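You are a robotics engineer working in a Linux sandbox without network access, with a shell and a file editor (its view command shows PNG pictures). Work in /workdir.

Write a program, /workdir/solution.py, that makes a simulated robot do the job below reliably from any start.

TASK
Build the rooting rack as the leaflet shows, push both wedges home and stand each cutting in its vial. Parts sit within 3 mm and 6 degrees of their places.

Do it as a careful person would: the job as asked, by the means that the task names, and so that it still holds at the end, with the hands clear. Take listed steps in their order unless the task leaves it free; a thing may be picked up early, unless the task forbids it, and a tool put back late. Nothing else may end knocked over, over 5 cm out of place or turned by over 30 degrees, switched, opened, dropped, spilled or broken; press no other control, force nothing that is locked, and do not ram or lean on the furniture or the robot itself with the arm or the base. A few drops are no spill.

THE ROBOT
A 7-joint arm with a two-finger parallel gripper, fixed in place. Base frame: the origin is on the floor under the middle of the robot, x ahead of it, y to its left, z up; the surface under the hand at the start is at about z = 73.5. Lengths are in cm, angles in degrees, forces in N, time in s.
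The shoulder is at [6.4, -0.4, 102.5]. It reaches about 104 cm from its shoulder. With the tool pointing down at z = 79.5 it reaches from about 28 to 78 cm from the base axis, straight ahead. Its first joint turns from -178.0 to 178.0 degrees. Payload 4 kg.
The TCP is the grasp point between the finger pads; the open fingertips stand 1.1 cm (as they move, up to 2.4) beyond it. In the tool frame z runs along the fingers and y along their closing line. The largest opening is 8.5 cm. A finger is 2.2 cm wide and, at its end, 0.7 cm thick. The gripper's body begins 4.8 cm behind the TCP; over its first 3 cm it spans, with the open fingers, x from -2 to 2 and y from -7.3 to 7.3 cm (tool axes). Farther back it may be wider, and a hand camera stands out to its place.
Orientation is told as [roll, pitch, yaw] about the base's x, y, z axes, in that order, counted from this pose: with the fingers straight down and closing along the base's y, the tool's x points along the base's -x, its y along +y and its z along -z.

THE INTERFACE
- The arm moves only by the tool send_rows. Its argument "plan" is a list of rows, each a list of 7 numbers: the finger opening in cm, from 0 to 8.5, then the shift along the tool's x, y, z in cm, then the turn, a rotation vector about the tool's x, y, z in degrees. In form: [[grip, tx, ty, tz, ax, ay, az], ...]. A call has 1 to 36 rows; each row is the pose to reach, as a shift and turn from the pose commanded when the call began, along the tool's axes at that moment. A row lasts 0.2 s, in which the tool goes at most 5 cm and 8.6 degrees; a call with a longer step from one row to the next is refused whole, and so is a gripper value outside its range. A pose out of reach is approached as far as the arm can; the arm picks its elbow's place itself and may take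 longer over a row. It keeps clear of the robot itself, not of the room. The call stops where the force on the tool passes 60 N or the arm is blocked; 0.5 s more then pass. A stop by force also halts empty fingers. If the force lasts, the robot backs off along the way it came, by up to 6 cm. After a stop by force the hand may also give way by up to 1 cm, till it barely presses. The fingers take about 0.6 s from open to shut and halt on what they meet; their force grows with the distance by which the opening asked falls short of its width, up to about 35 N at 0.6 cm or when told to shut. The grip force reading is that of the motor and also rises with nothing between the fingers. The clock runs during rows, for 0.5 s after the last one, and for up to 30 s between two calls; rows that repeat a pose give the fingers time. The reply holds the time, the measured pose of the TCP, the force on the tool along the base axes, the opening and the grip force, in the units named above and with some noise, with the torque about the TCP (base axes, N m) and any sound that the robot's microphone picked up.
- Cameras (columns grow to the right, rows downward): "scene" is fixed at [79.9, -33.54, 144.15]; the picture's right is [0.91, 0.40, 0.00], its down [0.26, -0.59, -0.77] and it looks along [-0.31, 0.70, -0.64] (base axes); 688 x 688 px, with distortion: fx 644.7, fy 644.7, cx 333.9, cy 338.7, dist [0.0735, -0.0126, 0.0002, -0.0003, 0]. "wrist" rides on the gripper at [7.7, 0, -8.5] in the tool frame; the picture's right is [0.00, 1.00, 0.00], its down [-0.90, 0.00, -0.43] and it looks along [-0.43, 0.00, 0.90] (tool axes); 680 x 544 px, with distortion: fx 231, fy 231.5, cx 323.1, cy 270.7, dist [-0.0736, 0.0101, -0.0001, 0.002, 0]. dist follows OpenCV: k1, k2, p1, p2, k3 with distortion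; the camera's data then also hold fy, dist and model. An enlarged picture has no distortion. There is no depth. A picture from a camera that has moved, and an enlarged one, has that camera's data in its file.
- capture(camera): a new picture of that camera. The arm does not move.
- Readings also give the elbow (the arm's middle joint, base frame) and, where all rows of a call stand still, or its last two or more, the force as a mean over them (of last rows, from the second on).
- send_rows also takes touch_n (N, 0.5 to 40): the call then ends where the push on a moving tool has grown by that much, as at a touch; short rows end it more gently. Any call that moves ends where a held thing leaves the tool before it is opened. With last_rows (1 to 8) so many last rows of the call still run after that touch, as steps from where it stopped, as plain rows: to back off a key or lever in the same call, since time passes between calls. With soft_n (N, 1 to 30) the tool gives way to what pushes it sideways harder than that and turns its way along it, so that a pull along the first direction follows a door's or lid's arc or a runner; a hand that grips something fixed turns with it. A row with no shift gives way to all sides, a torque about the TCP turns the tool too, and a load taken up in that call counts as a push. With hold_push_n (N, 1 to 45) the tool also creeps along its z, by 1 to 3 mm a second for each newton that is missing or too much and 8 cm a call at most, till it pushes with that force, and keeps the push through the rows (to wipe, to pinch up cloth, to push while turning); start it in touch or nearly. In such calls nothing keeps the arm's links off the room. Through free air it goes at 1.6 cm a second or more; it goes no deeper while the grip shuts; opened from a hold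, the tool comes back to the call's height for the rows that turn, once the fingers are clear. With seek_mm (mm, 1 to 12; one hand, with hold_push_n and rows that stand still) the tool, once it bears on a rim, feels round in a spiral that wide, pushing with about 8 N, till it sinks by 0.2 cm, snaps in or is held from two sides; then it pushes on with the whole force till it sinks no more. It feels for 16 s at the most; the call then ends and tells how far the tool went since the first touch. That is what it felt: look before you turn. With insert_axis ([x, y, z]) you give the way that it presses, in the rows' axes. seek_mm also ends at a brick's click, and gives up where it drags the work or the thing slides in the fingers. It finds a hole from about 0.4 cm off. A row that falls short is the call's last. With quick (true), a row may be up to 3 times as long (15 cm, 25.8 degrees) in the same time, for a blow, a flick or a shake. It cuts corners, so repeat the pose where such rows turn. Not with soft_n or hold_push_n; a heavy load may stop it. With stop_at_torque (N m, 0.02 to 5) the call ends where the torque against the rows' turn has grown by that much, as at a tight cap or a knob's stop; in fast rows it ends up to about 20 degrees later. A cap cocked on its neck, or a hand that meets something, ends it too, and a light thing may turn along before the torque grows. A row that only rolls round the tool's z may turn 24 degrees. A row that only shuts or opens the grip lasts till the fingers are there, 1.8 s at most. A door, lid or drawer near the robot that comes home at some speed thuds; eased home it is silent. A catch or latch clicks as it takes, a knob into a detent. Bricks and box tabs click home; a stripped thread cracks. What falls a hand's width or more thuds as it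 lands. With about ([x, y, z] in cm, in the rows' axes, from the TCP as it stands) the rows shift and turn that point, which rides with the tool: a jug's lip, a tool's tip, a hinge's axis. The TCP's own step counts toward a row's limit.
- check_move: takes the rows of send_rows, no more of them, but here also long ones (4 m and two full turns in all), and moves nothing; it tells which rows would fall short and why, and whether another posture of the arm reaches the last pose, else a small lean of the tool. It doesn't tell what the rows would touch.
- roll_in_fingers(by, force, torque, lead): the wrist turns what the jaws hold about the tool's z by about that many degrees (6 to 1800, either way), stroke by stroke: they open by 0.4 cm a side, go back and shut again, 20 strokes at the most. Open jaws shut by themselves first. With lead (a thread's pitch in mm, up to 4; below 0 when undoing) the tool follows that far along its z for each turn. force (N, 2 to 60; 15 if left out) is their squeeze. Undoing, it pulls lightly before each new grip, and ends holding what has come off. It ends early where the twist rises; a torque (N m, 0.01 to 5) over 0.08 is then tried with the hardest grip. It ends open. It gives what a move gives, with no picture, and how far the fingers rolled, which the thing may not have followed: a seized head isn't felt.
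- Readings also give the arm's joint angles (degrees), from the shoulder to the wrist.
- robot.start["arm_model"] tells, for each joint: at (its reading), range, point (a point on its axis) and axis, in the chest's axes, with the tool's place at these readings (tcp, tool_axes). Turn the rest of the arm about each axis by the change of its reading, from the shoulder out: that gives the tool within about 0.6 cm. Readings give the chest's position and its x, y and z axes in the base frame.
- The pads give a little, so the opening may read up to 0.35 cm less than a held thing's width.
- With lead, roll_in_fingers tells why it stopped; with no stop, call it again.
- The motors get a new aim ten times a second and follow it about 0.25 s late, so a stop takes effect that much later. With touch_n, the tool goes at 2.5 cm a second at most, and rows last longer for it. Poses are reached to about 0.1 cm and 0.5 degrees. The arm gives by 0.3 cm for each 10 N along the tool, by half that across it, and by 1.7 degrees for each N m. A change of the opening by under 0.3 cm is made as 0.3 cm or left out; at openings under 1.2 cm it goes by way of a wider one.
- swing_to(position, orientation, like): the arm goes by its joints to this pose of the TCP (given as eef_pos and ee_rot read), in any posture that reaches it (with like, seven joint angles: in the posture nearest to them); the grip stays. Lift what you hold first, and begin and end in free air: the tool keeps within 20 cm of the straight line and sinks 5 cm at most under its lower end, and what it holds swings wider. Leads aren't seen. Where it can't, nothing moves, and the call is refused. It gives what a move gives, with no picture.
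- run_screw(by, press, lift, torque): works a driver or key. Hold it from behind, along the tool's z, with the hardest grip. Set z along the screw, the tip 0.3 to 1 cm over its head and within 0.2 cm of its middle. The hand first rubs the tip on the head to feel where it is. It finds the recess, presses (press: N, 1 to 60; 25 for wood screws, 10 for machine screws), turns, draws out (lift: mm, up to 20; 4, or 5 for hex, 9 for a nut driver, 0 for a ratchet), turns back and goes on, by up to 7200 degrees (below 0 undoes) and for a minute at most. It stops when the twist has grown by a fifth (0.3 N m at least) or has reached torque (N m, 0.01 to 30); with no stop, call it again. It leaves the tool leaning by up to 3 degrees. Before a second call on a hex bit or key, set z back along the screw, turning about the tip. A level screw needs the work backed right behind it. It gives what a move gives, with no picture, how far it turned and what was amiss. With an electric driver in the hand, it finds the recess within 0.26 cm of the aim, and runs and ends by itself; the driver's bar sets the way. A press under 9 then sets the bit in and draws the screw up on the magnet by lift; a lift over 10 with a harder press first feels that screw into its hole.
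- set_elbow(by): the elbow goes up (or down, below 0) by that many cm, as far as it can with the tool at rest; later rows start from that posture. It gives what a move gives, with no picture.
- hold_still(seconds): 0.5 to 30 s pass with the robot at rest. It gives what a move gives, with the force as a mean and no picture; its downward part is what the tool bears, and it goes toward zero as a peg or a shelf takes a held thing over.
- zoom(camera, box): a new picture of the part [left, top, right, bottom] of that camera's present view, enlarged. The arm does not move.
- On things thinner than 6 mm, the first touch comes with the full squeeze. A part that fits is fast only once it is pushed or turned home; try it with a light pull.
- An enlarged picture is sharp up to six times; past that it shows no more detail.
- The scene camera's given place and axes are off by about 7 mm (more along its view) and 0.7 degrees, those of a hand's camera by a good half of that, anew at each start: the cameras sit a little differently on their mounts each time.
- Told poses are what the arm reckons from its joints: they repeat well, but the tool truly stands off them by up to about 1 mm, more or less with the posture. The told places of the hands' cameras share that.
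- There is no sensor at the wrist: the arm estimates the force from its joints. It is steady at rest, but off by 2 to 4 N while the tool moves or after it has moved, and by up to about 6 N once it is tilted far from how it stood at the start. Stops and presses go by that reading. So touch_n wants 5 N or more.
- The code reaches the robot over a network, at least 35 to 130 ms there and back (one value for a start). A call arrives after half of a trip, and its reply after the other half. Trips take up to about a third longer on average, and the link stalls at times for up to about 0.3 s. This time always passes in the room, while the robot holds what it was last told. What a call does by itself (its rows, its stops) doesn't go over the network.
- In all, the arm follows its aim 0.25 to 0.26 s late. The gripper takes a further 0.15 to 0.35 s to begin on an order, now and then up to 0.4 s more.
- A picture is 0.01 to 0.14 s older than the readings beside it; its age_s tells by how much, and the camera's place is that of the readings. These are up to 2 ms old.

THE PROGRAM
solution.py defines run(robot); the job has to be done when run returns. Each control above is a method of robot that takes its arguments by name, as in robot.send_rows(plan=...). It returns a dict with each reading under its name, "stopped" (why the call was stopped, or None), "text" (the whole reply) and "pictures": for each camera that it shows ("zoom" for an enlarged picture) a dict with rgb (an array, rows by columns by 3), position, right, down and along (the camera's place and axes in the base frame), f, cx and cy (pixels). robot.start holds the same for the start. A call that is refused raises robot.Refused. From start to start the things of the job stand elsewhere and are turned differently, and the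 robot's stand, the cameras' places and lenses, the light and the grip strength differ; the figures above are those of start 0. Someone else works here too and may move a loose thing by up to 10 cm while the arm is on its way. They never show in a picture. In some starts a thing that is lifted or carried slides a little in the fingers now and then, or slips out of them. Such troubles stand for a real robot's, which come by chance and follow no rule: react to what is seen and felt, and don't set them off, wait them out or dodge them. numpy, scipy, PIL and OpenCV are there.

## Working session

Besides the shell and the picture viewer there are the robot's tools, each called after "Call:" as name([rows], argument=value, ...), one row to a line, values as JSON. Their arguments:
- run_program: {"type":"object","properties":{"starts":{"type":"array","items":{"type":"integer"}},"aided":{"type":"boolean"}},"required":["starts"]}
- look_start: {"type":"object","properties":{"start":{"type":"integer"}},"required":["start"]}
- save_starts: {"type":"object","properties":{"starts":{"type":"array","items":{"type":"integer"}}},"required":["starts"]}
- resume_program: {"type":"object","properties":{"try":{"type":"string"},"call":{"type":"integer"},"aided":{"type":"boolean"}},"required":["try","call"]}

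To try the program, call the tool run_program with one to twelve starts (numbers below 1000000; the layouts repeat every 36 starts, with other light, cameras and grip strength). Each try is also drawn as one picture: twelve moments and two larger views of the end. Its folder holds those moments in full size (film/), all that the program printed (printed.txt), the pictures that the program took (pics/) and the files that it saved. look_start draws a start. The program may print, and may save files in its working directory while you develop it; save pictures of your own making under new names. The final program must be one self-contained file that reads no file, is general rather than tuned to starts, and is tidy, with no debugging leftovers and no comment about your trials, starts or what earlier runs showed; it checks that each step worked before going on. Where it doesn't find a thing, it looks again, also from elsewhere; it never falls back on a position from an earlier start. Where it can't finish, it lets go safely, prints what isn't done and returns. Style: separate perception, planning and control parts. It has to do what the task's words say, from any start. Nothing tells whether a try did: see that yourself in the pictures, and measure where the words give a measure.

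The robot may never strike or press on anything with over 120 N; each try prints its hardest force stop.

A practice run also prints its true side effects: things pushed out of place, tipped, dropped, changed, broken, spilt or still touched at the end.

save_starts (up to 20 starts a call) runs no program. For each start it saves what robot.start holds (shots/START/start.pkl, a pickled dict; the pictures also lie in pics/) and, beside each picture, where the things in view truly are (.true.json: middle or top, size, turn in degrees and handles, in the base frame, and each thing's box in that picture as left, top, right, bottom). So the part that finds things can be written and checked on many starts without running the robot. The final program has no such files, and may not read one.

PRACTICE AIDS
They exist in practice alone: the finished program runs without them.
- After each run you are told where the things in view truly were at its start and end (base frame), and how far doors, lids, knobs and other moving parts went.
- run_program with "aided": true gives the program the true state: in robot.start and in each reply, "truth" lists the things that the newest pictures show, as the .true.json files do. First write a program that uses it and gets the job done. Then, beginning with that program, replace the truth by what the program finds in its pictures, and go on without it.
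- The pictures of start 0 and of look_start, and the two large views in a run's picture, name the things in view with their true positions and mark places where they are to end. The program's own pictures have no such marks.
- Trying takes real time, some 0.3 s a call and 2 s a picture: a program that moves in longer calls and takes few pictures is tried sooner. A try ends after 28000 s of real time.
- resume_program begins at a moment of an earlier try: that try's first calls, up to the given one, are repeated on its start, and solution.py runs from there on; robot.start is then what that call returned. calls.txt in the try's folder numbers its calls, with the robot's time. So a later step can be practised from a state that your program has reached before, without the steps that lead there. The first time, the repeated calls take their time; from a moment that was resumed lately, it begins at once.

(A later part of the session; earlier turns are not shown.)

```bash
cd /workdir; cat src/00_geometry.py src/10_kit.py src/12_kinds.py
```

```text
"""Builds the rooting rack: cheeks, slate, top rail, wedges, vials and cuttings, in that order.

Lengths are in cm and angles in degrees. Poses are 4 x 4 matrices in the board frame: its origin
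lies on the work board under the middle of the rack, x runs along the rack to the right, y away
from the robot and z up.
"""
import itertools
from contextlib import suppress
from dataclasses import dataclass, field, replace
from functools import cached_property, lru_cache

import cv2
import numpy as np
from numpy.linalg import inv, norm
from scipy import ndimage
from scipy.sparse.csgraph import dijkstra
from scipy.spatial.transform import Rotation

# ==================================================================================================
# Geometry
# ==================================================================================================

X, Y, Z = np.eye(3)


def unit(v):
    v = np.asarray(v, float)
    return v / (norm(v, axis=-1, keepdims=True) + 1e-12)


def rigid(rotation=np.eye(3), position=(0, 0, 0)):
    pose = np.eye(4)
    pose[:3, :3], pose[:3, 3] = rotation, position
    return pose


def shift(*position):
    return rigid(position=np.ravel(position))


def turn(axis, angle):
    return rigid(Rotation.from_rotvec(unit(axis) * angle, degrees=True).as_matrix())


def twist(step):
    """The pose for a shift and a rotation vector, six numbers in all."""
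    return rigid(Rotation.from_rotvec(step[3:], degrees=True).as_matrix(), step[:3])


def untwist(pose):
    return np.r_[pose[:3, 3], Rotation.from_matrix(pose[:3, :3]).as_rotvec(degrees=True)]


def frame(position, z, x):
    """The pose with the given z axis whose x axis comes nearest to the given one."""
    z = unit(z)
    x = unit(x - z * np.dot(z, x))
    return rigid(np.c_[x, np.cross(z, x), z], position)


def apply(pose, points):
    return np.asarray(points, float) @ pose[:3, :3].T + pose[:3, 3]


def heading(angle):
    return np.array([np.cos(np.radians(angle)), np.sin(np.radians(angle)), 0.0])


def bearing(v):
    return np.degrees(np.arctan2(v[1], v[0]))


def wrapped(angle):
    return (angle + 180) % 360 - 180


def angle_between(a, b):
    return np.degrees(np.arccos(np.clip(np.dot(unit(a), unit(b)), -1, 1)))


def gap(a, b):
    """The distance and the angle between two poses."""
    step = untwist(inv(a) @ b)
    return norm(step[:3]), norm(step[3:])


class Solid:
    """A box, or a cylinder about its own z axis."""

    def __init__(self, pose, half, is_round=False):
        self.pose, self.half, self.is_round = pose, np.asarray(half, float), is_round

    def moved(self, pose):
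        return Solid(pose @ self.pose, self.half, self.is_round)

    def swollen(self, by):
        return Solid(self.pose, self.half + by, self.is_round)

    @cached_property
    def inverse(self):
        return inv(self.pose)

    def distance(self, points):
        """Signed distance of points from the surface."""
        q = np.abs(apply(self.inverse, points))
        if self.is_round:
            out = np.stack([np.hypot(q[..., 0], q[..., 1]), q[..., 2]], -1) - self.half[1:]
        else:
            out = q - self.half
        return norm(np.maximum(out, 0), axis=-1) + np.minimum(out.max(-1), 0)

    def hides(self, eye, points):
        """Which of the points (one to a row) lie behind this solid as seen from the eye."""
        rays, to_centre = points - eye, self.pose[:3, 3] - eye
        hidden = (np.maximum(rays @ to_centre, 0) ** 2 >= np.einsum("ij,ij->i", rays, rays)
                  * (to_centre @ to_centre - self.half @ self.half))
        origin, half = apply(self.inverse, eye), self.half - 0.03
        ray = rays[hidden] @ self.inverse[:3, :3].T + 1e-9
        a, b = (-half - origin) / ray, (half - origin) / ray
        enter, leave = np.minimum(a, b).max(1), np.maximum(a, b).min(1)
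        if self.is_round:
            square = (ray[:, :2] ** 2).sum(1)
            nearest = -(ray[:, :2] @ origin[:2]) / square
            room = nearest ** 2 - (origin[:2] @ origin[:2] - half[0] ** 2) / square
            chord = np.where(room > 0, np.sqrt(np.abs(room)), -1)
            enter, leave = np.maximum(enter, nearest - chord), np.minimum(leave, nearest + chord)
        hidden[hidden] = (enter < leave) & (enter < 1) & (leave > 0)
        return hidden

    def skin(self, spacing):
        """Points spread over the surface."""
        ticks = [np.linspace(-h, h, int(np.ceil(2 * h / spacing)) + 1) for h in self.half]
        if self.is_round:
            count = max(6, int(2 * np.pi * self.half[0] / spacing) + 1)
            ring = self.half[0] * heading_fan(count)
            points = np.vstack([ring + z * Z for z in ticks[2]] + [ticks[2][[0, -1], None] * Z])
        else:
            points = np.stack(np.meshgrid(*ticks), -1).reshape(-1, 3)
            points = points[(np.abs(points) > self.half - 1e-6).any(1)]
        return apply(self.pose, points)


def heading_fan(count):
    return np.array([heading(a) for a in np.arange(count) * 360 / count])


def moved(solids, pose):
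    return [solid.moved(pose) for solid in solids]


def distance_from(solids, points):
    return np.min([solid.distance(points) for solid in solids], 0)


def box(x, y, z):
    """A box between the given (low, high) bounds."""
    bounds = np.array([x, y, z], float)
    return Solid(shift(bounds.mean(1)), np.abs(bounds[:, 1] - bounds[:, 0]) / 2)


def post(radius, z, x=0.0, y=0.0):
    return Solid(shift(x, y, np.mean(z)), (radius, radius, (z[1] - z[0]) / 2), True)


def span(half):
    return -half, half


PIECE = 7  # points to a piece of edge


def line(a, b, length=1.2):
    """A straight edge cut into pieces of about the given length, without its very ends."""
    a, b = np.asarray(a, float), np.asarray(b, float)
    count, end = max(1, round(norm(b - a) / length)), min(0.2, 0.15 / norm(b - a))
    return a + np.linspace(end, 1 - end, count * PIECE).reshape(count, PIECE, 1) * (b - a)


def circle(radius, z, x=0.0, y=0.0, count=12):
    return (radius * heading_fan(count * PIECE) + (x, y, z)).reshape(count, PIECE, 3)


def outline(corners, length=1.2):
    return np.vstack([line(a, b, length) for a, b in zip(corners, np.roll(corners, -1, 0))])


def rectangle(x, y, z, length=1.2):
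    corners = [(x[0], y[0], z), (x[1], y[0], z), (x[1], y[1], z), (x[0], y[1], z)]
    return outline(np.array(corners), length)


def prism(corners, half_depth, length=1.2):
    """The edges of a flat figure extruded to both sides by the vector half_depth."""
    corners = np.array(corners, float)
    return np.vstack([outline(corners + half_depth, length), outline(corners - half_depth, length)]
                     + [line(c - half_depth, c + half_depth, length) for c in corners])


@dataclass
class Shape:
    """A rigid thing in its own frame."""
    edges: np.ndarray                            # pieces of its sharp edges
    solids: list                                 # the room that it takes up
    rods: list = field(default_factory=list)     # (radius, from z, to z) of its round sides
    opaque: list = None                          # the solids that hide things; all, if not given

    def __post_init__(self):
        self.opaque = self.solids if self.opaque is None else self.opaque
        self.skin = np.vstack([solid.skin(0.7) for solid in self.solids])

    def pieces(self, eye):
        """The edges and, as seen from the eye, the contours of the round sides."""
        pieces, away = [self.edges], norm(eye[:2])
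        for radius, low, high in self.rods:
            if away > 1.2 * radius:
                for side in span(np.degrees(np.arccos(radius / away))):
                    foot = radius * heading(bearing(eye) + side)
                    pieces.append(line(foot + low * Z, foot + high * Z, 0.7))
        return np.vstack(pieces)


# ==================================================================================================
# The kit and the hand
# ==================================================================================================

BOARD_HEIGHT = 74.4                    # over the floor, roughly; it is measured at the start
BOARD_X, BOARD_Y, TABLE_Z = (-44, 44), (-23.5, 9), -0.9
BASE_TOP, RAIL_SEAT, RAIL_TOP, SOCKET_FLOOR = 2.0, 8.0, 9.0, 0.8
MORTISE_X, SOCKETS_X, SLOT_Y = 13.8, (-9.6, -3.2, 3.2, 9.6), -3.5
VIAL_RADIUS, VIAL_LENGTH = 1.4, 11.0
RINGS = list(itertools.product((-31.0, -23.5), (-7.5, -16.0)))
TUBES = list(itertools.product((23.5, 32.0), (-7.5, -16.0)))
CHEEK_RESTS = (shift(-22.5, 1.5, 1.36), shift(22.5, 1.5, 1.36))
SLATE_REST, RAIL_REST = shift(-33.5, 2.5, 0.4), shift(0, -17.5, 1.2)


def pierced_top(half_width, z):
    """The top edges that the base and the rail share: outline, mortises and round holes."""
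    return np.vstack([rectangle(span(17), span(half_width), z, 2.0)]
                     + [rectangle((x - 0.64, x + 0.64), span(1.64), z) for x in span(MORTISE_X)]
                     + [circle(1.46, z, x, count=10) for x in SOCKETS_X])


def mirrored(half_profile):
    return [(0, y, z) for y, z in half_profile] + [(0, -y, z) for y, z in half_profile[::-1]]


BASE = Shape(np.vstack([pierced_top(4.5, BASE_TOP),
                        rectangle(span(4.54), (SLOT_Y - 0.29, SLOT_Y + 0.29), BASE_TOP)]),
             [box(span(17), span(4.5), (0, BASE_TOP))])
FIXTURES = Shape(
    np.vstack([circle(r, 1.2, x, y, 8) for x, y in RINGS for r in (1.48, 2.0)]
              + [circle(r, 5.4, x, y, 8) for x, y in TUBES for r in (1.1, 1.7)]),
    [post(2.0, (0, 1.2), x, y) for x, y in RINGS] + [post(1.7, (0, 5.4), x, y) for x, y in TUBES]
    + [box((x - 1.7, x + 1.7), (-1.3, 4.3), (0, 1.2)) for x in span(22.5)]
    + [box((-39.05, -27.95), (1.3, 3.7), (0, 1.2))]
    + [box((x - 0.5, x + 0.5), (-20.7, -14.3), (0, 1.2)) for x in span(6.4)])

# A cheek's origin is amid its lower shoulders, a cutting's under its collar, the others' underneath.
CHEEK = Shape(
    np.vstack([prism(mirrored([(2.67, 0.03), (2.67, 5.97)]), 0.57 * X, 0.9),
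               prism(mirrored([(1.6, -1), (1.6, 0)]), 0.6 * X, 0.6),
               prism(mirrored([(1.6, 6), (1.6, 8.6)]), 0.6 * X, 0.6),
               prism(mirrored([(0.64, 7), (0.64, 7.86)]), 0.6 * X, 0.6),
               rectangle(span(0.45), span(1.45), 8.75, 0.6)]),
    [box(span(0.6), span(2.7), (0, 6)), box(span(0.6), span(1.6), (-1.15, 8.75))],
    opaque=[box(span(0.58), span(2.68), (0.02, 5.98)), box(span(0.6), span(1.6), (-1, 8.6))])
SLATE = Shape(prism([(-4.5, 0, 0), (4.5, 0, 0), (4.5, 0, 4), (-4.5, 0, 4)], 0.25 * Y, 0.9),
              [box(span(4.5), span(0.25), (0, 4))])
RAIL = Shape(np.vstack([pierced_top(2.5, 1.0), rectangle(span(17), span(2.5), 0.0, 2.0)]),
             [box(span(17), span(2.5), (0, 1))])
WEDGE = Shape(prism([(-2.2, 0, 0), (2.1, 0, 0), (2.1, 0, 0.8), (-0.4, 0, 0.8), (-0.4, 0, 2),
                     (-2.2, 0, 2)], 0.6 * Y, 0.6),
              [box((-2.2, -0.4), span(0.6), (0, 2)), box(span(2.2), span(0.6), (0, 0.8))])
VIAL = Shape(np.vstack([circle(1.4, VIAL_LENGTH), circle(1.14, VIAL_LENGTH), circle(1.13, 0.5)]),
             [post(VIAL_RADIUS, (0, VIAL_LENGTH))],
             [(VIAL_RADIUS, 0.2, VIAL_LENGTH), (1.13, 0.5, VIAL_LENGTH)], [])
CORK = [post(1.45, (0, 1.3)), post(1.35, (1.2, 1.4)), post(1.05, (-0.9, 0))]
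STEM = post(0.2, (-5, 5.2))
LEAF_FAN = [box(span(2.2), span(0.7), (3.2, 6.0)), box(span(1.2), span(0.7), (6.0, 7.9))]
CUTTING = Shape(
    np.vstack([circle(r, z) for r, z in ((1.35, 1.4), (1.45, 1.3), (1.45, 0), (0.93, -1))]),
    [*CORK, STEM, *LEAF_FAN],
    [(1.45, 0, 1.3), (1.05, -0.88, 0), (0.2, -4.8, -1), (0.2, 1.4, 3.0)], [*CORK, STEM])
LEAFLET = Shape(rectangle(span(21), (0, 29.7), 0.0, 2.5), [box(span(21), (-0.5, 29.7), (-0.8, 0))])
LEAFLET_LEAN = shift(0, 0, -0.3) @ turn(X, 60)

PAD_LENGTH = 3.75
FINGERS_DOWN = np.diag([-1.0, 1.0, -1.0])   # the tool's axes at zero roll, pitch and yaw


def fingertip(opening):
    """How far the fingertips stand beyond the TCP; the fingers swing on links."""
    return np.sqrt(5.715 ** 2 - (opening / 2 - 0.52) ** 2) - 3.28


def link(a, b, half_width, half_thickness):
    a, b = np.array(a, float), np.array(b, float)
    return Solid(frame((a + b) / 2, b - a, X), (half_width, half_thickness, norm(b - a) / 2 + 0.5))


@lru_cache(maxsize=None)
def hand_solids(opening):
    """The hand in the tool frame, pads first."""
    tip, half = fingertip(opening), opening / 2
    crank = np.interp(opening, (0, 4, 8.5), (5.7, 6.3, 6.3)), -6.3 - 0.29 * opening
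    finger = [box(span(1.1), (half, half + 0.7), (tip - PAD_LENGTH, tip)),
              box(span(0.75), (half + 0.7, half + 1.35), (tip - 4.2, tip - 0.65)),
              box(span(1.4), (half + 0.15, half + 2.5), (tip - 5.6, tip - 3.9)),
              link((0, half + 2.5, tip - 5), (0, *crank), 1.7, 0.65),
              link((0, half + 0.75, tip - 4.6), (0, 1.27, -7.9), 1.95, 0.6),
              link((0, 3.5, -8.6), (0, *crank), 0.6, 0.8)]
    return [part.moved(turn(Z, side)) for part in finger for side in (0, 180)] + [
        box(span(1.5), span(2.6), (-7, -4.8)), box(span(1.5), span(4.2), (-10.2, -6.8)),
        post(3.8, (-24, -10.1)), box((-5.7, -3.4), span(1.4), (-12.5, -8.2)),
        box((3.5, 8), span(4.8), (-17.7, -13.9)), box((3.5, 7), span(0.7), (-13.3, -10.2)),
        box((6.2, 9.9), span(1.4), (-11.7, -8.1))]


@lru_cache(maxsize=None)
def hand_skin(opening):
    return np.vstack([solid.skin(0.6 if k < 4 else 1.5)
                      for k, solid in enumerate(hand_solids(opening))])


@dataclass
class Pinch:
    """A place on a part where two opposite faces can be gripped."""
    centre: tuple
    across: np.ndarray
    width: float
    depths: tuple       # how far past the centre the fingertips may reach, best first
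    cost: float = 0.0


@dataclass(eq=False)
class Kind:
    """A sort of part: its shape, its colours, how it comes to rest and where it can be held."""
    name: str
    shape: Shape
    colours: list       # (colour, the solids of that colour)
    rests: list         # poses on level ground, up to a shift and a turn about the vertical
    pinches: list
    turns: int = 1      # so many turns about its own z axis look alike; 0 for any
    slack: tuple = 0, 0  # how far it strays from such a rest: height, tilt
    give: float = 0.0   # by how much it may yield to the fingers


def lying(axis, angle, height):
    return shift(0, 0, height) @ turn(axis, angle)


def all_round(z, width, depths, cost=0.0):
    return [Pinch((0, 0, z), heading(angle), width, depths, cost) for angle in range(0, 180, 15)]


CHEEKS = Kind("cheek", CHEEK, [("wood", CHEEK.solids)], [lying(Y, 90, 0.6)],
              [Pinch((0, 0, 6.4), X, 1.2, (1.2,)), Pinch((0, 0, 7.8), Y, 3.2, (1.3, 0.5), 1.0),
               Pinch((0, 0, 5.0), Y, 5.4, (1.0, 0.3, -0.2), 1.5)], 2)
SLATES = Kind("slate", SLATE, [("slate", [SLATE.solids[0].swollen(0.2)])],
              [lying(X, -90, 0.25), lying(X, 90, 0.25)],
              [Pinch((x, 0, 3.0), Y, 0.5, (1.1,), 0.3 * abs(x)) for x in (0, -2, 2)])
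RAILS = Kind("top rail", RAIL, [("wood", RAIL.solids)], [np.eye(4)],
             [Pinch((x, 0, 0.5), Y, 5.0, (0.9, 0.3), 0.4 * abs(x)) for x in (0, -2, 2)], 2)
WEDGES = Kind("wedge", WEDGE, [("walnut", WEDGE.solids)],
              [np.eye(4), lying(X, 90, 0.6), lying(X, -90, 0.6)],
              [Pinch((-1.75, 0, 1.2), Y, 1.2, (0.8, 0.4, 0.0)),
               *(Pinch((x, 0, 0.6), Y, 1.2, (0.3, 0.0), 2.0) for x in (-1, 0, 1, 1.8)),
               Pinch((0, 0, 0.7), X, 4.4, (0.35, 0.0), 3.0),
               Pinch((-1.3, 0, 1), Z, 2.0, (0.2, -0.2), 3.0)])
VIALS = Kind("vial", VIAL, [("glass", VIAL.solids)], [np.eye(4), lying(X, 90, VIAL_RADIUS)],
             all_round(9.8, 2.8, (1.1, 0.5)) + all_round(6.5, 2.8, (1.0, 0.5), 2.0), 0)
CUTTINGS = {
    colour: Kind(f"{colour} cutting", CUTTING, [(colour, LEAF_FAN), ("wood", CORK)],
                 [lying(X, 96, 1.55)],
                 all_round(1.3, 2.9, (0.7, 0.4))
                 + [Pinch((x, 0, 0.2), Z, 2.4, (-0.35,), 3.0 + abs(x)) for x in (0, -0.5, 0.5)],
                 0, (0.15, 8), 0.6)
    for colour in ("purple", "green", "red", "yellow")}


@dataclass(eq=False)
class Part:
    kind: Kind
    pose: np.ndarray = None     # None while its whereabouts are unknown
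    fitted: bool = False        # whether it is in its place in the rack
    hints: tuple = ()           # poses near which it may be, while it is lost

    def lose(self):
        self.pose, self.hints = None, (self.pose,)

    @property
    def solids(self):
        return [] if self.pose is None else moved(self.kind.shape.solids, self.pose)

    @property
    def hiders(self):
        return [] if self.pose is None else moved(self.kind.shape.opaque, self.pose)

    @property
    def points(self):
        return apply(self.pose, self.kind.shape.skin)


@dataclass
class Seat:
    """A place in the rack."""
    name: str
    kind: Kind
    pose: np.ndarray
    entry: np.ndarray           # from there back to where the part starts to go in
    mouths: list                # the points to watch as it goes in, in the part's frame
    part: Part = None           # the part that sits in it

    def poses(self, base):
        count = self.kind.turns or 24
        return np.array([base @ self.pose @ turn(Z, 360 * k / count) for k in range(count)])

    def miss(self, base, pose):
        """How far the middle of a part at this pose is from its place, and how far it is turned."""
        middle = self.kind.shape.skin.mean(0) * Z
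        distance = norm(apply(pose, middle) - apply(base @ self.pose, middle))
        if self.kind.turns:
            return distance, min(gap(goal, pose)[1] for goal in self.poses(base))
        return distance, angle_between(pose[:3, 2], Z)

    def takes(self, base, pose):
        distance, angle = self.miss(base, pose)
        return distance < 0.35 and angle < 6


def rack_seats(leaf_order):
    """The rack's places in the leaflet's order."""
    sides = (("left", -1), ("right", 1))
    return [
        *(Seat(f"{name} cheek", CHEEKS, shift(side * MORTISE_X, 0, BASE_TOP), 1.15 * Z, [2 * Z])
          for name, side in sides),
        Seat("slate", SLATES, shift(0, SLOT_Y, SOCKET_FLOOR), (BASE_TOP - SOCKET_FLOOR) * Z, [2 * Z]),
        Seat("top rail", RAILS, shift(0, 0, RAIL_SEAT), 2.75 * Z,
             [x * X + 2 * Z for x in span(MORTISE_X)]),
        *(Seat(f"{name} wedge", WEDGES, shift(side * 14.0, 0, RAIL_TOP) @ turn(Z, 90 + 90 * side),
               2.5 * side * X, [-X]) for name, side in sides),
        *(Seat(f"vial {k + 1}", VIALS, shift(x, 0, SOCKET_FLOOR), (RAIL_TOP - SOCKET_FLOOR) * Z,
               [11 * Z]) for k, x in enumerate(SOCKETS_X)),
        *(Seat(f"{colour} cutting", CUTTINGS[colour], shift(x, 0, SOCKET_FLOOR + VIAL_LENGTH),
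               4.8 * Z, [Z]) for colour, x in zip(leaf_order, SOCKETS_X))]


ABOVE_VIALS = 12.5  # the height at which the hand passes over everything loose
BLANKET = box(span(70), (-70, 32), (-5, ABOVE_VIALS - 2.8))
OFF_TABLE = [box(span(70), (-60, -26.2), span(30)), box((52, 70), span(60), span(30)),
             box((-70, -52), span(60), span(30))]


class Bench:
    """What is known of the things on the table."""

    GROUND = [box(BOARD_X, BOARD_Y, (-3, 0)), box(span(70), (-25, 70), (-5, TABLE_Z))]
    FENCE = [box(span(5), (-30, 70), (-5, 90)).moved(shift(x, 0, 0)) for x in span(74)]

    def __init__(self):
        self.base, self.leaflet, self.reference = np.eye(4), None, None
        self.parts = [*(Part(CHEEKS, rest) for rest in CHEEK_RESTS), Part(SLATES, SLATE_REST),
                      Part(RAILS, RAIL_REST), *map(Part, [WEDGES] * 2 + [VIALS] * 4),
                      *map(Part, CUTTINGS.values())]

    def loose(self, *kinds):
        return [part for part in self.parts if not part.fitted and (not kinds or part.kind in kinds)]

    def known(self, *kinds):
        return [part for part in self.loose(*kinds) if part.pose is not None]

    def fitted(self, *kinds):
        return [part for part in self.parts if part.fitted and (not kinds or part.kind in kinds)]

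    def lost(self):
        """The parts to look for, the plainest to see first."""
        return sorted((part for part in self.parts if part.pose is None),
                      key=lambda part: (part.kind is VIALS, part.kind is WEDGES))

    def accept(self, seat, part):
        part.pose = min(seat.poses(self.base), key=lambda pose: gap(pose, part.pose)[1])
        part.fitted, seat.part = True, part

    def rack(self, *without):
        return [*moved(BASE.solids, self.base),
                *(solid for part in self.fitted() if part not in without for solid in part.solids)]

    def rack_top(self):
        """The parts into which the next part goes, as one shape."""
        pieces = [(part.kind.shape, part.pose) for part in self.fitted(CHEEKS, RAILS, VIALS)]
        pieces += [] if self.fitted(RAILS) else [(BASE, self.base)]
        return Shape(np.vstack([apply(pose, shape.edges) for shape, pose in pieces]),
                     [solid for shape, pose in pieces for solid in moved(shape.opaque, pose)])

    def move_rack(self, by):
        self.base = by @ self.base
        for part in self.fitted():
            part.pose = by @ part.pose

    def clutter(self, *without):
        """Everything else that stands about; glass, which topples, gets a wider berth."""
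        return [*self.FENCE, *FIXTURES.solids, *moved(LEAFLET.solids, self.leaflet),
                *(solid.swollen(0.4 * (part.kind is VIALS)) for part in self.loose()
                  if part not in without for solid in part.solids)]

    def solids(self, *without):
        return [*self.GROUND, *self.rack(*without), *self.clutter(*without)]

    def obstacles(self, *without):
        """What a travelling hand avoids; loose things may have been moved to anywhere."""
        return [BLANKET, *self.solids(*without)]

    def hiders(self, *without):
        return [*moved(BASE.solids, self.base), *FIXTURES.solids,
                *(solid for part in self.parts if part not in without for solid in part.hiders)]
```

```bash
cd /workdir; cat src/20_fitting.py src/22_board.py src/24_finding.py src/26_leaflet.py
```

```text
# ==================================================================================================
# Perception: pictures and edge fitting
# ==================================================================================================

class View:
    """A picture with its camera, and the hand as it stood then."""

    def __init__(self, picture, camera, reading):
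        self.rgb = np.asarray(picture["rgb"], np.float32)
        self.size = np.array(self.rgb.shape[1::-1])
        self.focal = np.array([picture["f"], picture.get("fy", picture["f"])])
        self.centre = np.array([picture["cx"], picture["cy"]]) - 0.5
        self.distortion = picture.get("dist", np.zeros(5))
        axes = Rotation.from_matrix(np.c_[picture["right"], picture["down"], picture["along"]])
        self.told = rigid(axes.as_matrix(), picture["position"]), told_tool(reading)
        self.name, self.opening = camera, round(reading["grip_width"], 1)
        self.camera, self.tool = self.told

    def locate(self, board, mount_error):
        """Puts the view into the board frame."""
        self.camera, self.tool = inv(board) @ self.told[0] @ mount_error, inv(board) @ self.told[1]
        return self

    def silhouette(self, solids):
        mask = np.zeros(self.rgb.shape[:2], np.uint8)
        for solid in solids:
            local = apply(inv(self.camera), solid.skin(1.5))
            local = local[(local[:, 2] > 1) & (norm(local[:, :2], axis=1) < 2.3 * local[:, 2])]
            if len(local):
                cv2.fillConvexPoly(mask, cv2.convexHull(np.int32(np.rint(self.pixels(local)))), 1)
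        return mask

    @property
    def eye(self):
        return self.camera[:3, 3]

    def pixels(self, local):
        """Where points given in the camera's axes appear."""
        k1, k2, p1, p2, k3 = self.distortion
        xy = np.clip(local[..., :2] / np.maximum(local[..., 2:], 1e-3), -2.5, 2.5)
        x, y = xy[..., 0], xy[..., 1]
        r2 = x * x + y * y
        radial = 1 + r2 * (k1 + r2 * (k2 + r2 * k3))
        return np.stack([x * radial + 2 * p1 * x * y + p2 * (r2 + 2 * x * x),
                         y * radial + 2 * p2 * x * y + p1 * (r2 + 2 * y * y)],
                        -1) * self.focal + self.centre

    def project(self, points):
        return self.pixels(apply(inv(self.camera), points))

    def shows(self, points, hiders=()):
        """Which points lie inside the picture, and neither behind the hand nor behind a hider."""
        local = apply(inv(self.camera), points)
        uv = self.pixels(local)
        seen = (local[..., 2] > 2) & (uv > 3).all(-1) & (uv < self.size - 4).all(-1)
        hand = hand_solids(self.opening)[:-4 if self.name == "wrist" else None]
        for solid in [*(solid.swollen(0.08) for solid in moved(hand, self.tool)), *hiders]:
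            seen[seen] = ~solid.hides(self.eye, points[seen])
        return seen


def told_tool(reading):
    rotation = Rotation.from_euler("xyz", reading["ee_rot"], degrees=True).as_matrix()
    return rigid(rotation @ FINGERS_DOWN, reading["eef_pos"])


def sample(image, uv):
    """The image's values at the given pixels."""
    flat = np.asarray(uv, np.float32).reshape(-1, 2)
    padded = np.resize(flat, (-(-len(flat) // 1024), 1024, 2))
    values = cv2.remap(image, padded, None, cv2.INTER_LINEAR, borderMode=cv2.BORDER_REPLICATE)
    return values.reshape(padded.size // 2, -1)[:len(flat)].reshape(uv.shape[:-1] + image.shape[2:])


def visible_pieces(view, shape, pose, hiders=()):
    """The pieces of a shape's edges that a view shows in full."""
    pieces = shape.pieces(apply(inv(pose), view.eye))
    probes = apply(pose, pieces[:, ::3])
    seen = view.shows(probes, [*hiders, *moved(shape.opaque, pose)]).all(1)
    ends = view.project(probes)
    return pieces[seen & (norm(ends[:, 0] - ends[:, -1], axis=1) > 1.5)]


REACH = 40      # samples to either side of a model edge
CONTRAST = 7.0  # grey levels of an edge that is just plain to see


def scan_edges(view, curves, x, spread):
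    """Looks for the picture's edges across each model piece.

    Gives how each piece moves with the parameters and, for each place across it, where the nearest
    edge is and how plain; all in samples, whose size in pixels comes last.
    """
    uv = view.pixels(curves(x))
    normal = unit(np.gradient(uv, axis=1)[..., ::-1] * (1, -1))
    rate = np.stack([((view.pixels(curves(x + step)) - uv) * normal).sum(-1).mean(1) / 1e-3
                     for step in 1e-3 * np.eye(len(x))], 1)
    size = np.maximum(0.6, 2.5 * norm(rate * spread, axis=1) / REACH)
    across = size[:, None, None] * np.arange(-REACH, REACH + 1)
    profile = sample(view.rgb, uv[:, :, None] + normal[:, :, None] * across[..., None]).mean(1)
    slope = 3.0 * norm(ndimage.gaussian_filter1d(profile, 1.5, axis=1, order=1), axis=2)
    before, after = np.roll(slope, 1, 1), np.roll(slope, -1, 1)
    peak = ((slope > before) & (slope >= after) & (slope > 0.5 * CONTRAST)
            & (slope > 0.3 * ndimage.maximum_filter1d(slope, 11, axis=1)))
    peak[:, [0, -1]], slope[:, [0, -1]] = True, 0
    place = np.arange(-REACH, REACH + 1) + np.clip(
        0.5 * (before - after) / (before - 2 * slope + after - 1e-9), -0.5, 0.5)
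    nearest = tuple(ndimage.distance_transform_edt(~peak, (1e3, 1), False, True))
    plain = slope ** 2 / (slope ** 2 + CONTRAST ** 2)
    return rate / size[:, None], place[nearest], plain[nearest], size


def align(sightings, spread, guesses=120, rounds=3, trust=3.0):
    """Finds the parameters that lay model edges on the pictures' edges.

    A sighting is a view and a function from the parameters to edge pieces in that camera's axes.
    The parameters are expected within about their spread of zero; the more trust in that, the less
    they follow weak evidence. Gives them, and the share of the pieces that an edge supports.
    """
    spread, random = np.asarray(spread, float), np.random.default_rng(0)
    x, support = np.zeros(len(spread)), 0.0
    for narrow in 0.3 ** np.arange(rounds):
        scans = [scan_edges(view, curves, x, spread * narrow)
                 for view, curves in sightings]
        rate, place, plain, _ = (np.concatenate(column) for column in zip(*scans))
        rows, prior = np.arange(len(rate)), np.diag(trust / spread ** 2)
        moments = (rate[:, :, None] * rate[:, None, :]).reshape(len(rate), -1)
        steps = random.normal(size=(guesses if narrow == 1 else 12, len(x))) * spread * narrow
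        steps[0] = 0
        for width in (7, 5, 4, 3, 2, 1.6, 1.6, 1.6):
            offset = steps @ rate.T
            at = np.clip(np.rint(offset).astype(int) + REACH, 0, 2 * REACH)
            miss = place[rows, at] - offset
            weight = plain[rows, at] * np.exp(-0.5 * (miss / width) ** 2)
            stiffness = (weight @ moments).reshape(-1, len(x), len(x)) + prior
            pull = (weight * miss) @ rate - (x + steps) @ prior
            steps += np.linalg.solve(stiffness, pull[..., None])[..., 0]
        best = np.argmax(weight.sum(1) - 0.5 * (((x + steps) / spread) ** 2).sum(1))
        x, support = x + steps[best], weight[best].mean()
    return x, support


def fit_pose(views, shape, pose, spread, hiders=(), axes=None, **search):
    """Refines a shape's pose; gives it with its support, which is NaN if too little is in view.

    The spread is the expected error along and about the axes of the pose `axes`, which by default
    is the shape's own. A zero holds that freedom still.
    """
    axes, spread = pose if axes is None else axes, np.asarray(spread, float)
    free = np.eye(6)[spread > 0]

    def posed(x):
        return axes @ twist(x @ free) @ inv(axes) @ pose

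    def sighting(view, pieces):
        return view, lambda x: apply(inv(view.camera) @ posed(x), pieces)

    shown = [(view, visible_pieces(view, shape, pose, hiders)) for view in views]
    sightings = [sighting(view, pieces) for view, pieces in shown if len(pieces)]
    if sum(len(pieces) for _, pieces in shown) < 8:
        return pose, np.nan
    x, support = align(sightings, spread[spread > 0], **search)
    return posed(x), support


def best_fit(fits):
    """The first of several (pose, support), unless a later one is clearly better."""
    return max(enumerate(fits), key=lambda fit: np.nan_to_num(fit[1][1]) - 0.06 * bool(fit[0]))[1]


# ==================================================================================================
# Perception: the work board and the wrist camera's true mount
# ==================================================================================================

def greenness(rgb):
    """A hue measure that shade leaves alone: high on the board and on glass, low on wood."""
    return np.log((rgb[..., 1] + 6) / (rgb[..., 0] + 6))


def ground_grid(x, y, z, cell):
    xs, ys = np.arange(x[0], x[1] + 1e-6, cell), np.arange(y[0], y[1] + 1e-6, cell)
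    return np.stack([*np.meshgrid(xs, ys), np.full((len(ys), len(xs)), float(z))], -1)


def guess_board(views):
    """The board's rough pose in the robot's frame, from its pattern of green and wood."""
    cell, best = 0.8, (-np.inf, None)
    ground = ground_grid((-60, 140), (-130, 130), BOARD_HEIGHT + 1, cell)
    maps = []
    for view in views:
        seen, hue = view.shows(ground), sample(greenness(view.rgb), view.project(ground))
        local = [cv2.blur(np.float32(a), (21, 21)) for a in (hue * seen, seen)]
        maps.append(np.clip(hue - local[0] / (local[1] + 1e-3), -0.12, 0.12) * seen)
    evidence, patch = np.float32(sum(maps)), ground_grid(span(52), span(52), 0.5, cell)
    wood = [*BASE.solids, box(span(17), (-20, -15), (0, 2)), *FIXTURES.solids]
    plan = np.where(box(BOARD_X, BOARD_Y, span(2)).distance(patch) < 0, 1.0, -1.0)
    plan[np.min([solid.distance(patch) for solid in wood], 0) < 0] = -1.0
    plan = np.float32(plan - cv2.blur(plan, (21, 21)))
    middle = (len(plan) - 1) / 2
    for yaw in range(0, 360, 2):
        spin = cv2.getRotationMatrix2D((middle, middle), -yaw, 1)
        match = cv2.filter2D(evidence, -1, cv2.warpAffine(plan, spin, plan.shape))
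        match[ground @ heading(yaw + 90) < 30] = -np.inf  # the rack faces the robot
        at = np.unravel_index(np.argmax(match), match.shape)
        if match[at] > best[0]:
            best = match[at], shift(*ground[at][:2], BOARD_HEIGHT) @ turn(Z, yaw)
    return best[1]


LANDMARKS = Shape(np.vstack([BASE.edges, FIXTURES.edges, apply(RAIL_REST, pierced_top(2.5, 1.0))]),
                  [*BASE.solids, *FIXTURES.solids, RAIL.solids[0].moved(RAIL_REST),
                   *(s.moved(rest) for rest in CHEEK_RESTS for s in CHEEK.solids)])


def calibrate(views):
    """Fits the board's pose and the camera's mount at once, to wrist views from all round.

    Gives the correction to either, and the support.
    """
    def corrections(x):
        return twist(np.r_[x[:3], 0, 0, x[3]]), twist(x[4:])

    def sighting(view, pieces):
        def curves(x):
            board, mount = corrections(x)
            return apply(inv(view.camera @ mount) @ board, pieces)
        return view, curves

    shown = [(view, visible_pieces(view, LANDMARKS, np.eye(4))) for view in views]
    x, support = align([sighting(view, pieces) for view, pieces in shown if len(pieces)],
                       [0.4] * 10, guesses=30, rounds=4)
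    return *corrections(x), support


def scene_mount(views):
    """The correction to the scene camera's pose."""
    seen, _ = fit_pose(views, LANDMARKS, np.eye(4), (0.9, 0.9, 0.9, 0.6, 0.6, 0.6), rounds=4)
    return inv(seen @ views[0].camera) @ views[0].camera


# ==================================================================================================
# Perception: finding loose parts
# ==================================================================================================

# Ranges of log(green / red), log(blue / green) and log(brightness), all relative to the board.
PALETTE = {"purple": ((-0.8, -0.08), (0.24, 2), (-2, 1)),
           "green": ((0.22, 2), (-2, -0.12), (-2, 1)),
           "red": ((-3, -0.52), (-0.2, 1), (-2, 1)),
           "yellow": ((-0.16, 0.12), (-3, -0.42), (-1, 1)),
           "wood": ((-0.42, -0.14), (-0.6, -0.13), (-0.8, 1)),
           "walnut": ((-0.45, -0.12), (-0.17, 0.18), (-2, -0.12)),
           "slate": ((-0.14, 0.04), (0.06, 0.26), (-2, -0.2))}
BOARD_TILES = [box((x - 0.2, x + 11.2), (y - 0.2, y + 11), (-0.1, 0))
               for x in range(*BOARD_X, 11) for y in np.linspace(*BOARD_Y, 3, endpoint=False)]
LEVELS, CELL = (0.4, 1.0, 1.6, 4.0, 7.0, 10.0), 0.4


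def board_colour(views):
    ground = ground_grid(BOARD_X, BOARD_Y, 0, 1.5).reshape(-1, 3)
    return np.median(np.vstack([sample(view.rgb, view.project(ground))[
        view.shows(ground, LANDMARKS.solids)] for view in views]), 0)


def colour_map(view, colour, reference):
    """How much each pixel is of the colour, from 0 to 1."""
    light = np.log((cv2.GaussianBlur(view.rgb, (0, 0), 0.7) + 4) / (reference + 4), dtype=np.float32)
    hues = light[..., 1] - light[..., 0], light[..., 2] - light[..., 1], light.max(2)
    if colour == "glass":  # a streak that is greener than what lies behind it
        behind = cv2.morphologyEx(hues[0], cv2.MORPH_OPEN, np.ones((51, 51)))
        board = view.silhouette(BOARD_TILES) > view.silhouette([BASE.solids[0].swollen(-0.1)])
        behind[board] = np.maximum(behind[board], 0)
        return np.clip((hues[0] - behind - 0.03) / 0.05, 0, 1) * (hues[0] < 0.3) * (hues[1] > -0.2)
    inside = [np.minimum(hue - low, high - hue) for hue, (low, high) in zip(hues, PALETTE[colour])]
    share = np.clip(0.5 + np.min(inside, 0) / 0.06, 0, 1)
    return np.maximum(share, hues[2] < -1.1) if colour == "walnut" else share  # black in the shade


def ground_height(points):
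    return np.where(box(BOARD_X, BOARD_Y, span(99)).distance(points) < 0, 0.0, TABLE_Z)


class Finder:
    """Finds parts in several views: their colours vote for places, their edges settle the pose."""

    def __init__(self, views, reference, hiders):
        self.views, self.reference = views, reference
        self.tall = [solid for solid in hiders if solid.pose[2, 3] > 2]
        self.ground = ground_grid((-56, 56), (-28, 28), 0, CELL)
        self.ground[..., 2] = ground_height(self.ground)
        self.maps, self.sights, self.layers = {}, {}, {}

    def colour_maps(self, colour):
        if colour not in self.maps:
            self.maps[colour] = [colour_map(view, colour, self.reference) for view in self.views]
        return self.maps[colour]

    def layer(self, colour, level):
        """For each place at a height over the ground, the share of views that show the colour."""
        points = self.ground + level * Z
        if level not in self.sights:
            self.sights[level] = [
                (view.project(points),
                 view.shows(points, self.tall) * np.maximum(0, unit(view.eye - points)[..., 2]))
                for view in self.views]
        if (colour, level) not in self.layers:
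            pixels, weights = zip(*self.sights[level])
            votes = sum(weight * sample(image, uv)
                        for image, uv, weight in zip(self.colour_maps(colour), pixels, weights))
            self.layers[colour, level] = np.float32(votes / (sum(weights) + 0.2))
        return self.layers[colour, level]

    def votes(self, kind, rest, taken):
        """How well the colours agree with the kind resting like this, at each place."""
        reach = CELL * np.ceil((np.abs(apply(rest, kind.shape.skin)[:, :2]).max() + 1.5) / CELL)
        patch, shares = ground_grid(span(reach), span(reach), 0, CELL), []
        for colour, solids in kind.colours:
            depth = np.stack([distance_from(moved(solids, rest), patch + z * Z) for z in LEVELS])
            inside = depth < 0
            around = (depth > 0.4) & (depth < 1.2) & inside.any((1, 2), keepdims=True)
            kernels = np.float32(inside / inside.sum() - 0.7 * around / around.sum())
            shares.append(sum(cv2.filter2D(self.layer(colour, z) * ~taken(z), -1, kernel)
                              for z, kernel in zip(LEVELS, kernels) if kernel.any()))
        return np.prod(np.maximum(shares, 0), 0) ** (1 / len(shares))

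    def guesses(self, kind, solids):
        """The poses with most votes, in room that the solids leave free."""
        @lru_cache
        def taken(level):
            points = (self.ground + level * Z).reshape(-1, 1, 3)
            return clearance(points, solids, 0.3).reshape(self.ground.shape[:2]) < 0.2

        best = []
        for rest in kind.rests:
            found, alike = [], kind.turns == 0 and rest[2, 2] > 0.9
            for yaw in [0] if alike else range(0, 360, 12):
                votes = self.votes(kind, turn(Z, yaw) @ rest, taken)
                for _ in range(5 if alike else 1):
                    at = np.unravel_index(np.argmax(votes), votes.shape)
                    found.append((votes[at], shift(self.ground[at]) @ turn(Z, yaw) @ rest))
                    votes[norm(self.ground - self.ground[at], axis=2) < 1.2] = 0
            best += sorted(found, key=lambda guess: -guess[0])[:12 // len(kind.rests)]
        return [guess for guess in best if guess[0] > 0.06]

    def find(self, kind, solids, hiders):
        """The likeliest pose of one more part of the kind, and how sure that is."""
        best = None, 0.0
        for votes, pose in self.guesses(kind, solids):
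            pose, support = settle_pose(self.views, kind, pose, 0.35, 6, hiders)
            if support * votes ** 0.25 > best[1]:
                best = pose, support * votes ** 0.25
        return best

    def discount(self, colour, solids):
        """Keeps what is known to be there from voting for something else."""
        for view, image in zip(self.views, self.colour_maps(colour)):
            image[view.silhouette([solid.swollen(0.2) for solid in solids]) > 0] *= 0.3
        self.layers = {key: layer for key, layer in self.layers.items() if key[0] != colour}


def settle_pose(views, kind, pose, reach, yaw, hiders):
    """Fits a resting part that is expected within a reach and a yaw of the given pose."""
    (height, tilt), axis = kind.slack, pose[:3, 2]
    upright = abs(axis[2]) > 0.9
    axes = frame((pose @ kind.shape.solids[0].pose)[:3, 3], Z, pose[:3, 0] if upright else axis)
    spread = np.array([reach, reach, height, tilt, tilt, yaw], float)
    if kind.turns == 0:
        spread[5 if upright else 3] = 0
    return fit_pose(views, kind.shape, pose, spread, hiders, axes, guesses=40)


def colour_share(views, part, reference, hiders):
    """How much of the place where a part should be shows its colour; NaN if that is out of view."""
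    colour, solids = part.kind.colours[0]
    points = apply(part.pose, np.vstack([solid.swollen(-0.3 * solid.half).skin(0.4) for solid in solids]))
    shares = np.concatenate([sample(colour_map(view, colour, reference), view.project(points))[
        view.shows(points, hiders)] for view in views])
    return shares.mean() if len(shares) > 0.6 * len(points) else np.nan


# ==================================================================================================
# Perception: the leaflet
# ==================================================================================================

LEAF_HUES = {"purple": (-0.3, 0.45), "green": (0.45, -0.4), "red": (-0.8, 0), "yellow": (0, -0.8)}


def find_leaflet(views, reference):
    """The leaflet's pose, from where its lower rim parts paper from table, and the support."""
    def rim(margin):
        return np.array([(x, -margin, 0) for x in range(-20, 21, 4)]
                        + [(x, y, 0) for x in span(21 + margin) for y in range(1, 14, 3)])

    poses = np.array([shift(x, y, 0) @ turn(Z, yaw) @ LEAFLET_LEAN for x, y, yaw in
                      itertools.product(range(-20, 21), range(9, 24), range(-30, 31, 3))])
    inside, outside, votes = carried(poses, rim(-0.8)), carried(poses, rim(0.9)), 0
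    for view in views:
        wood = colour_map(view, "wood", reference)
        contrast = sample(wood, view.project(outside)) - sample(wood, view.project(inside))
        votes += (contrast * view.shows(inside) * view.shows(outside)).sum(1)
    pose = poses[np.argmax(votes)]
    return fit_pose(views, LEAFLET, pose, (0.6, 0.6, 0.1, 0.5, 0, 1.5),
                    axes=frame(pose[:3, 3], Z, pose[:3, 0]))


def read_leaflet(views, leaflet):
    """The leaves' colours from left to right in the drawing of the finished rack; None if unclear."""
    band = ground_grid(span(6), (6.6, 8.6), 0, 0.08)
    points = apply(leaflet, band)
    votes = {colour: np.zeros(band.shape[1]) for colour in LEAF_HUES}
    for view in views:
        if view.shows(points).all():
            light = np.log(sample(view.rgb, view.project(points)) + 4)
            hue = np.diff(light - np.percentile(light, 80, axis=(0, 1)), axis=2)
            for colour, expected in LEAF_HUES.items():
                likeness = np.maximum(0, unit(hue) @ unit(expected) - 0.85)
                votes[colour] += (likeness * (hue ** 2).sum(2)).sum(0)
    places = {colour: band[0, np.argmax(ndimage.gaussian_filter1d(vote, 5)), 0]
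              for colour, vote in votes.items()}
    order = sorted(places, key=places.get)
    steps = np.diff([places[colour] for colour in order])
    return order if steps.min() > max(1.0, 0.5 * steps.max()) else None
```

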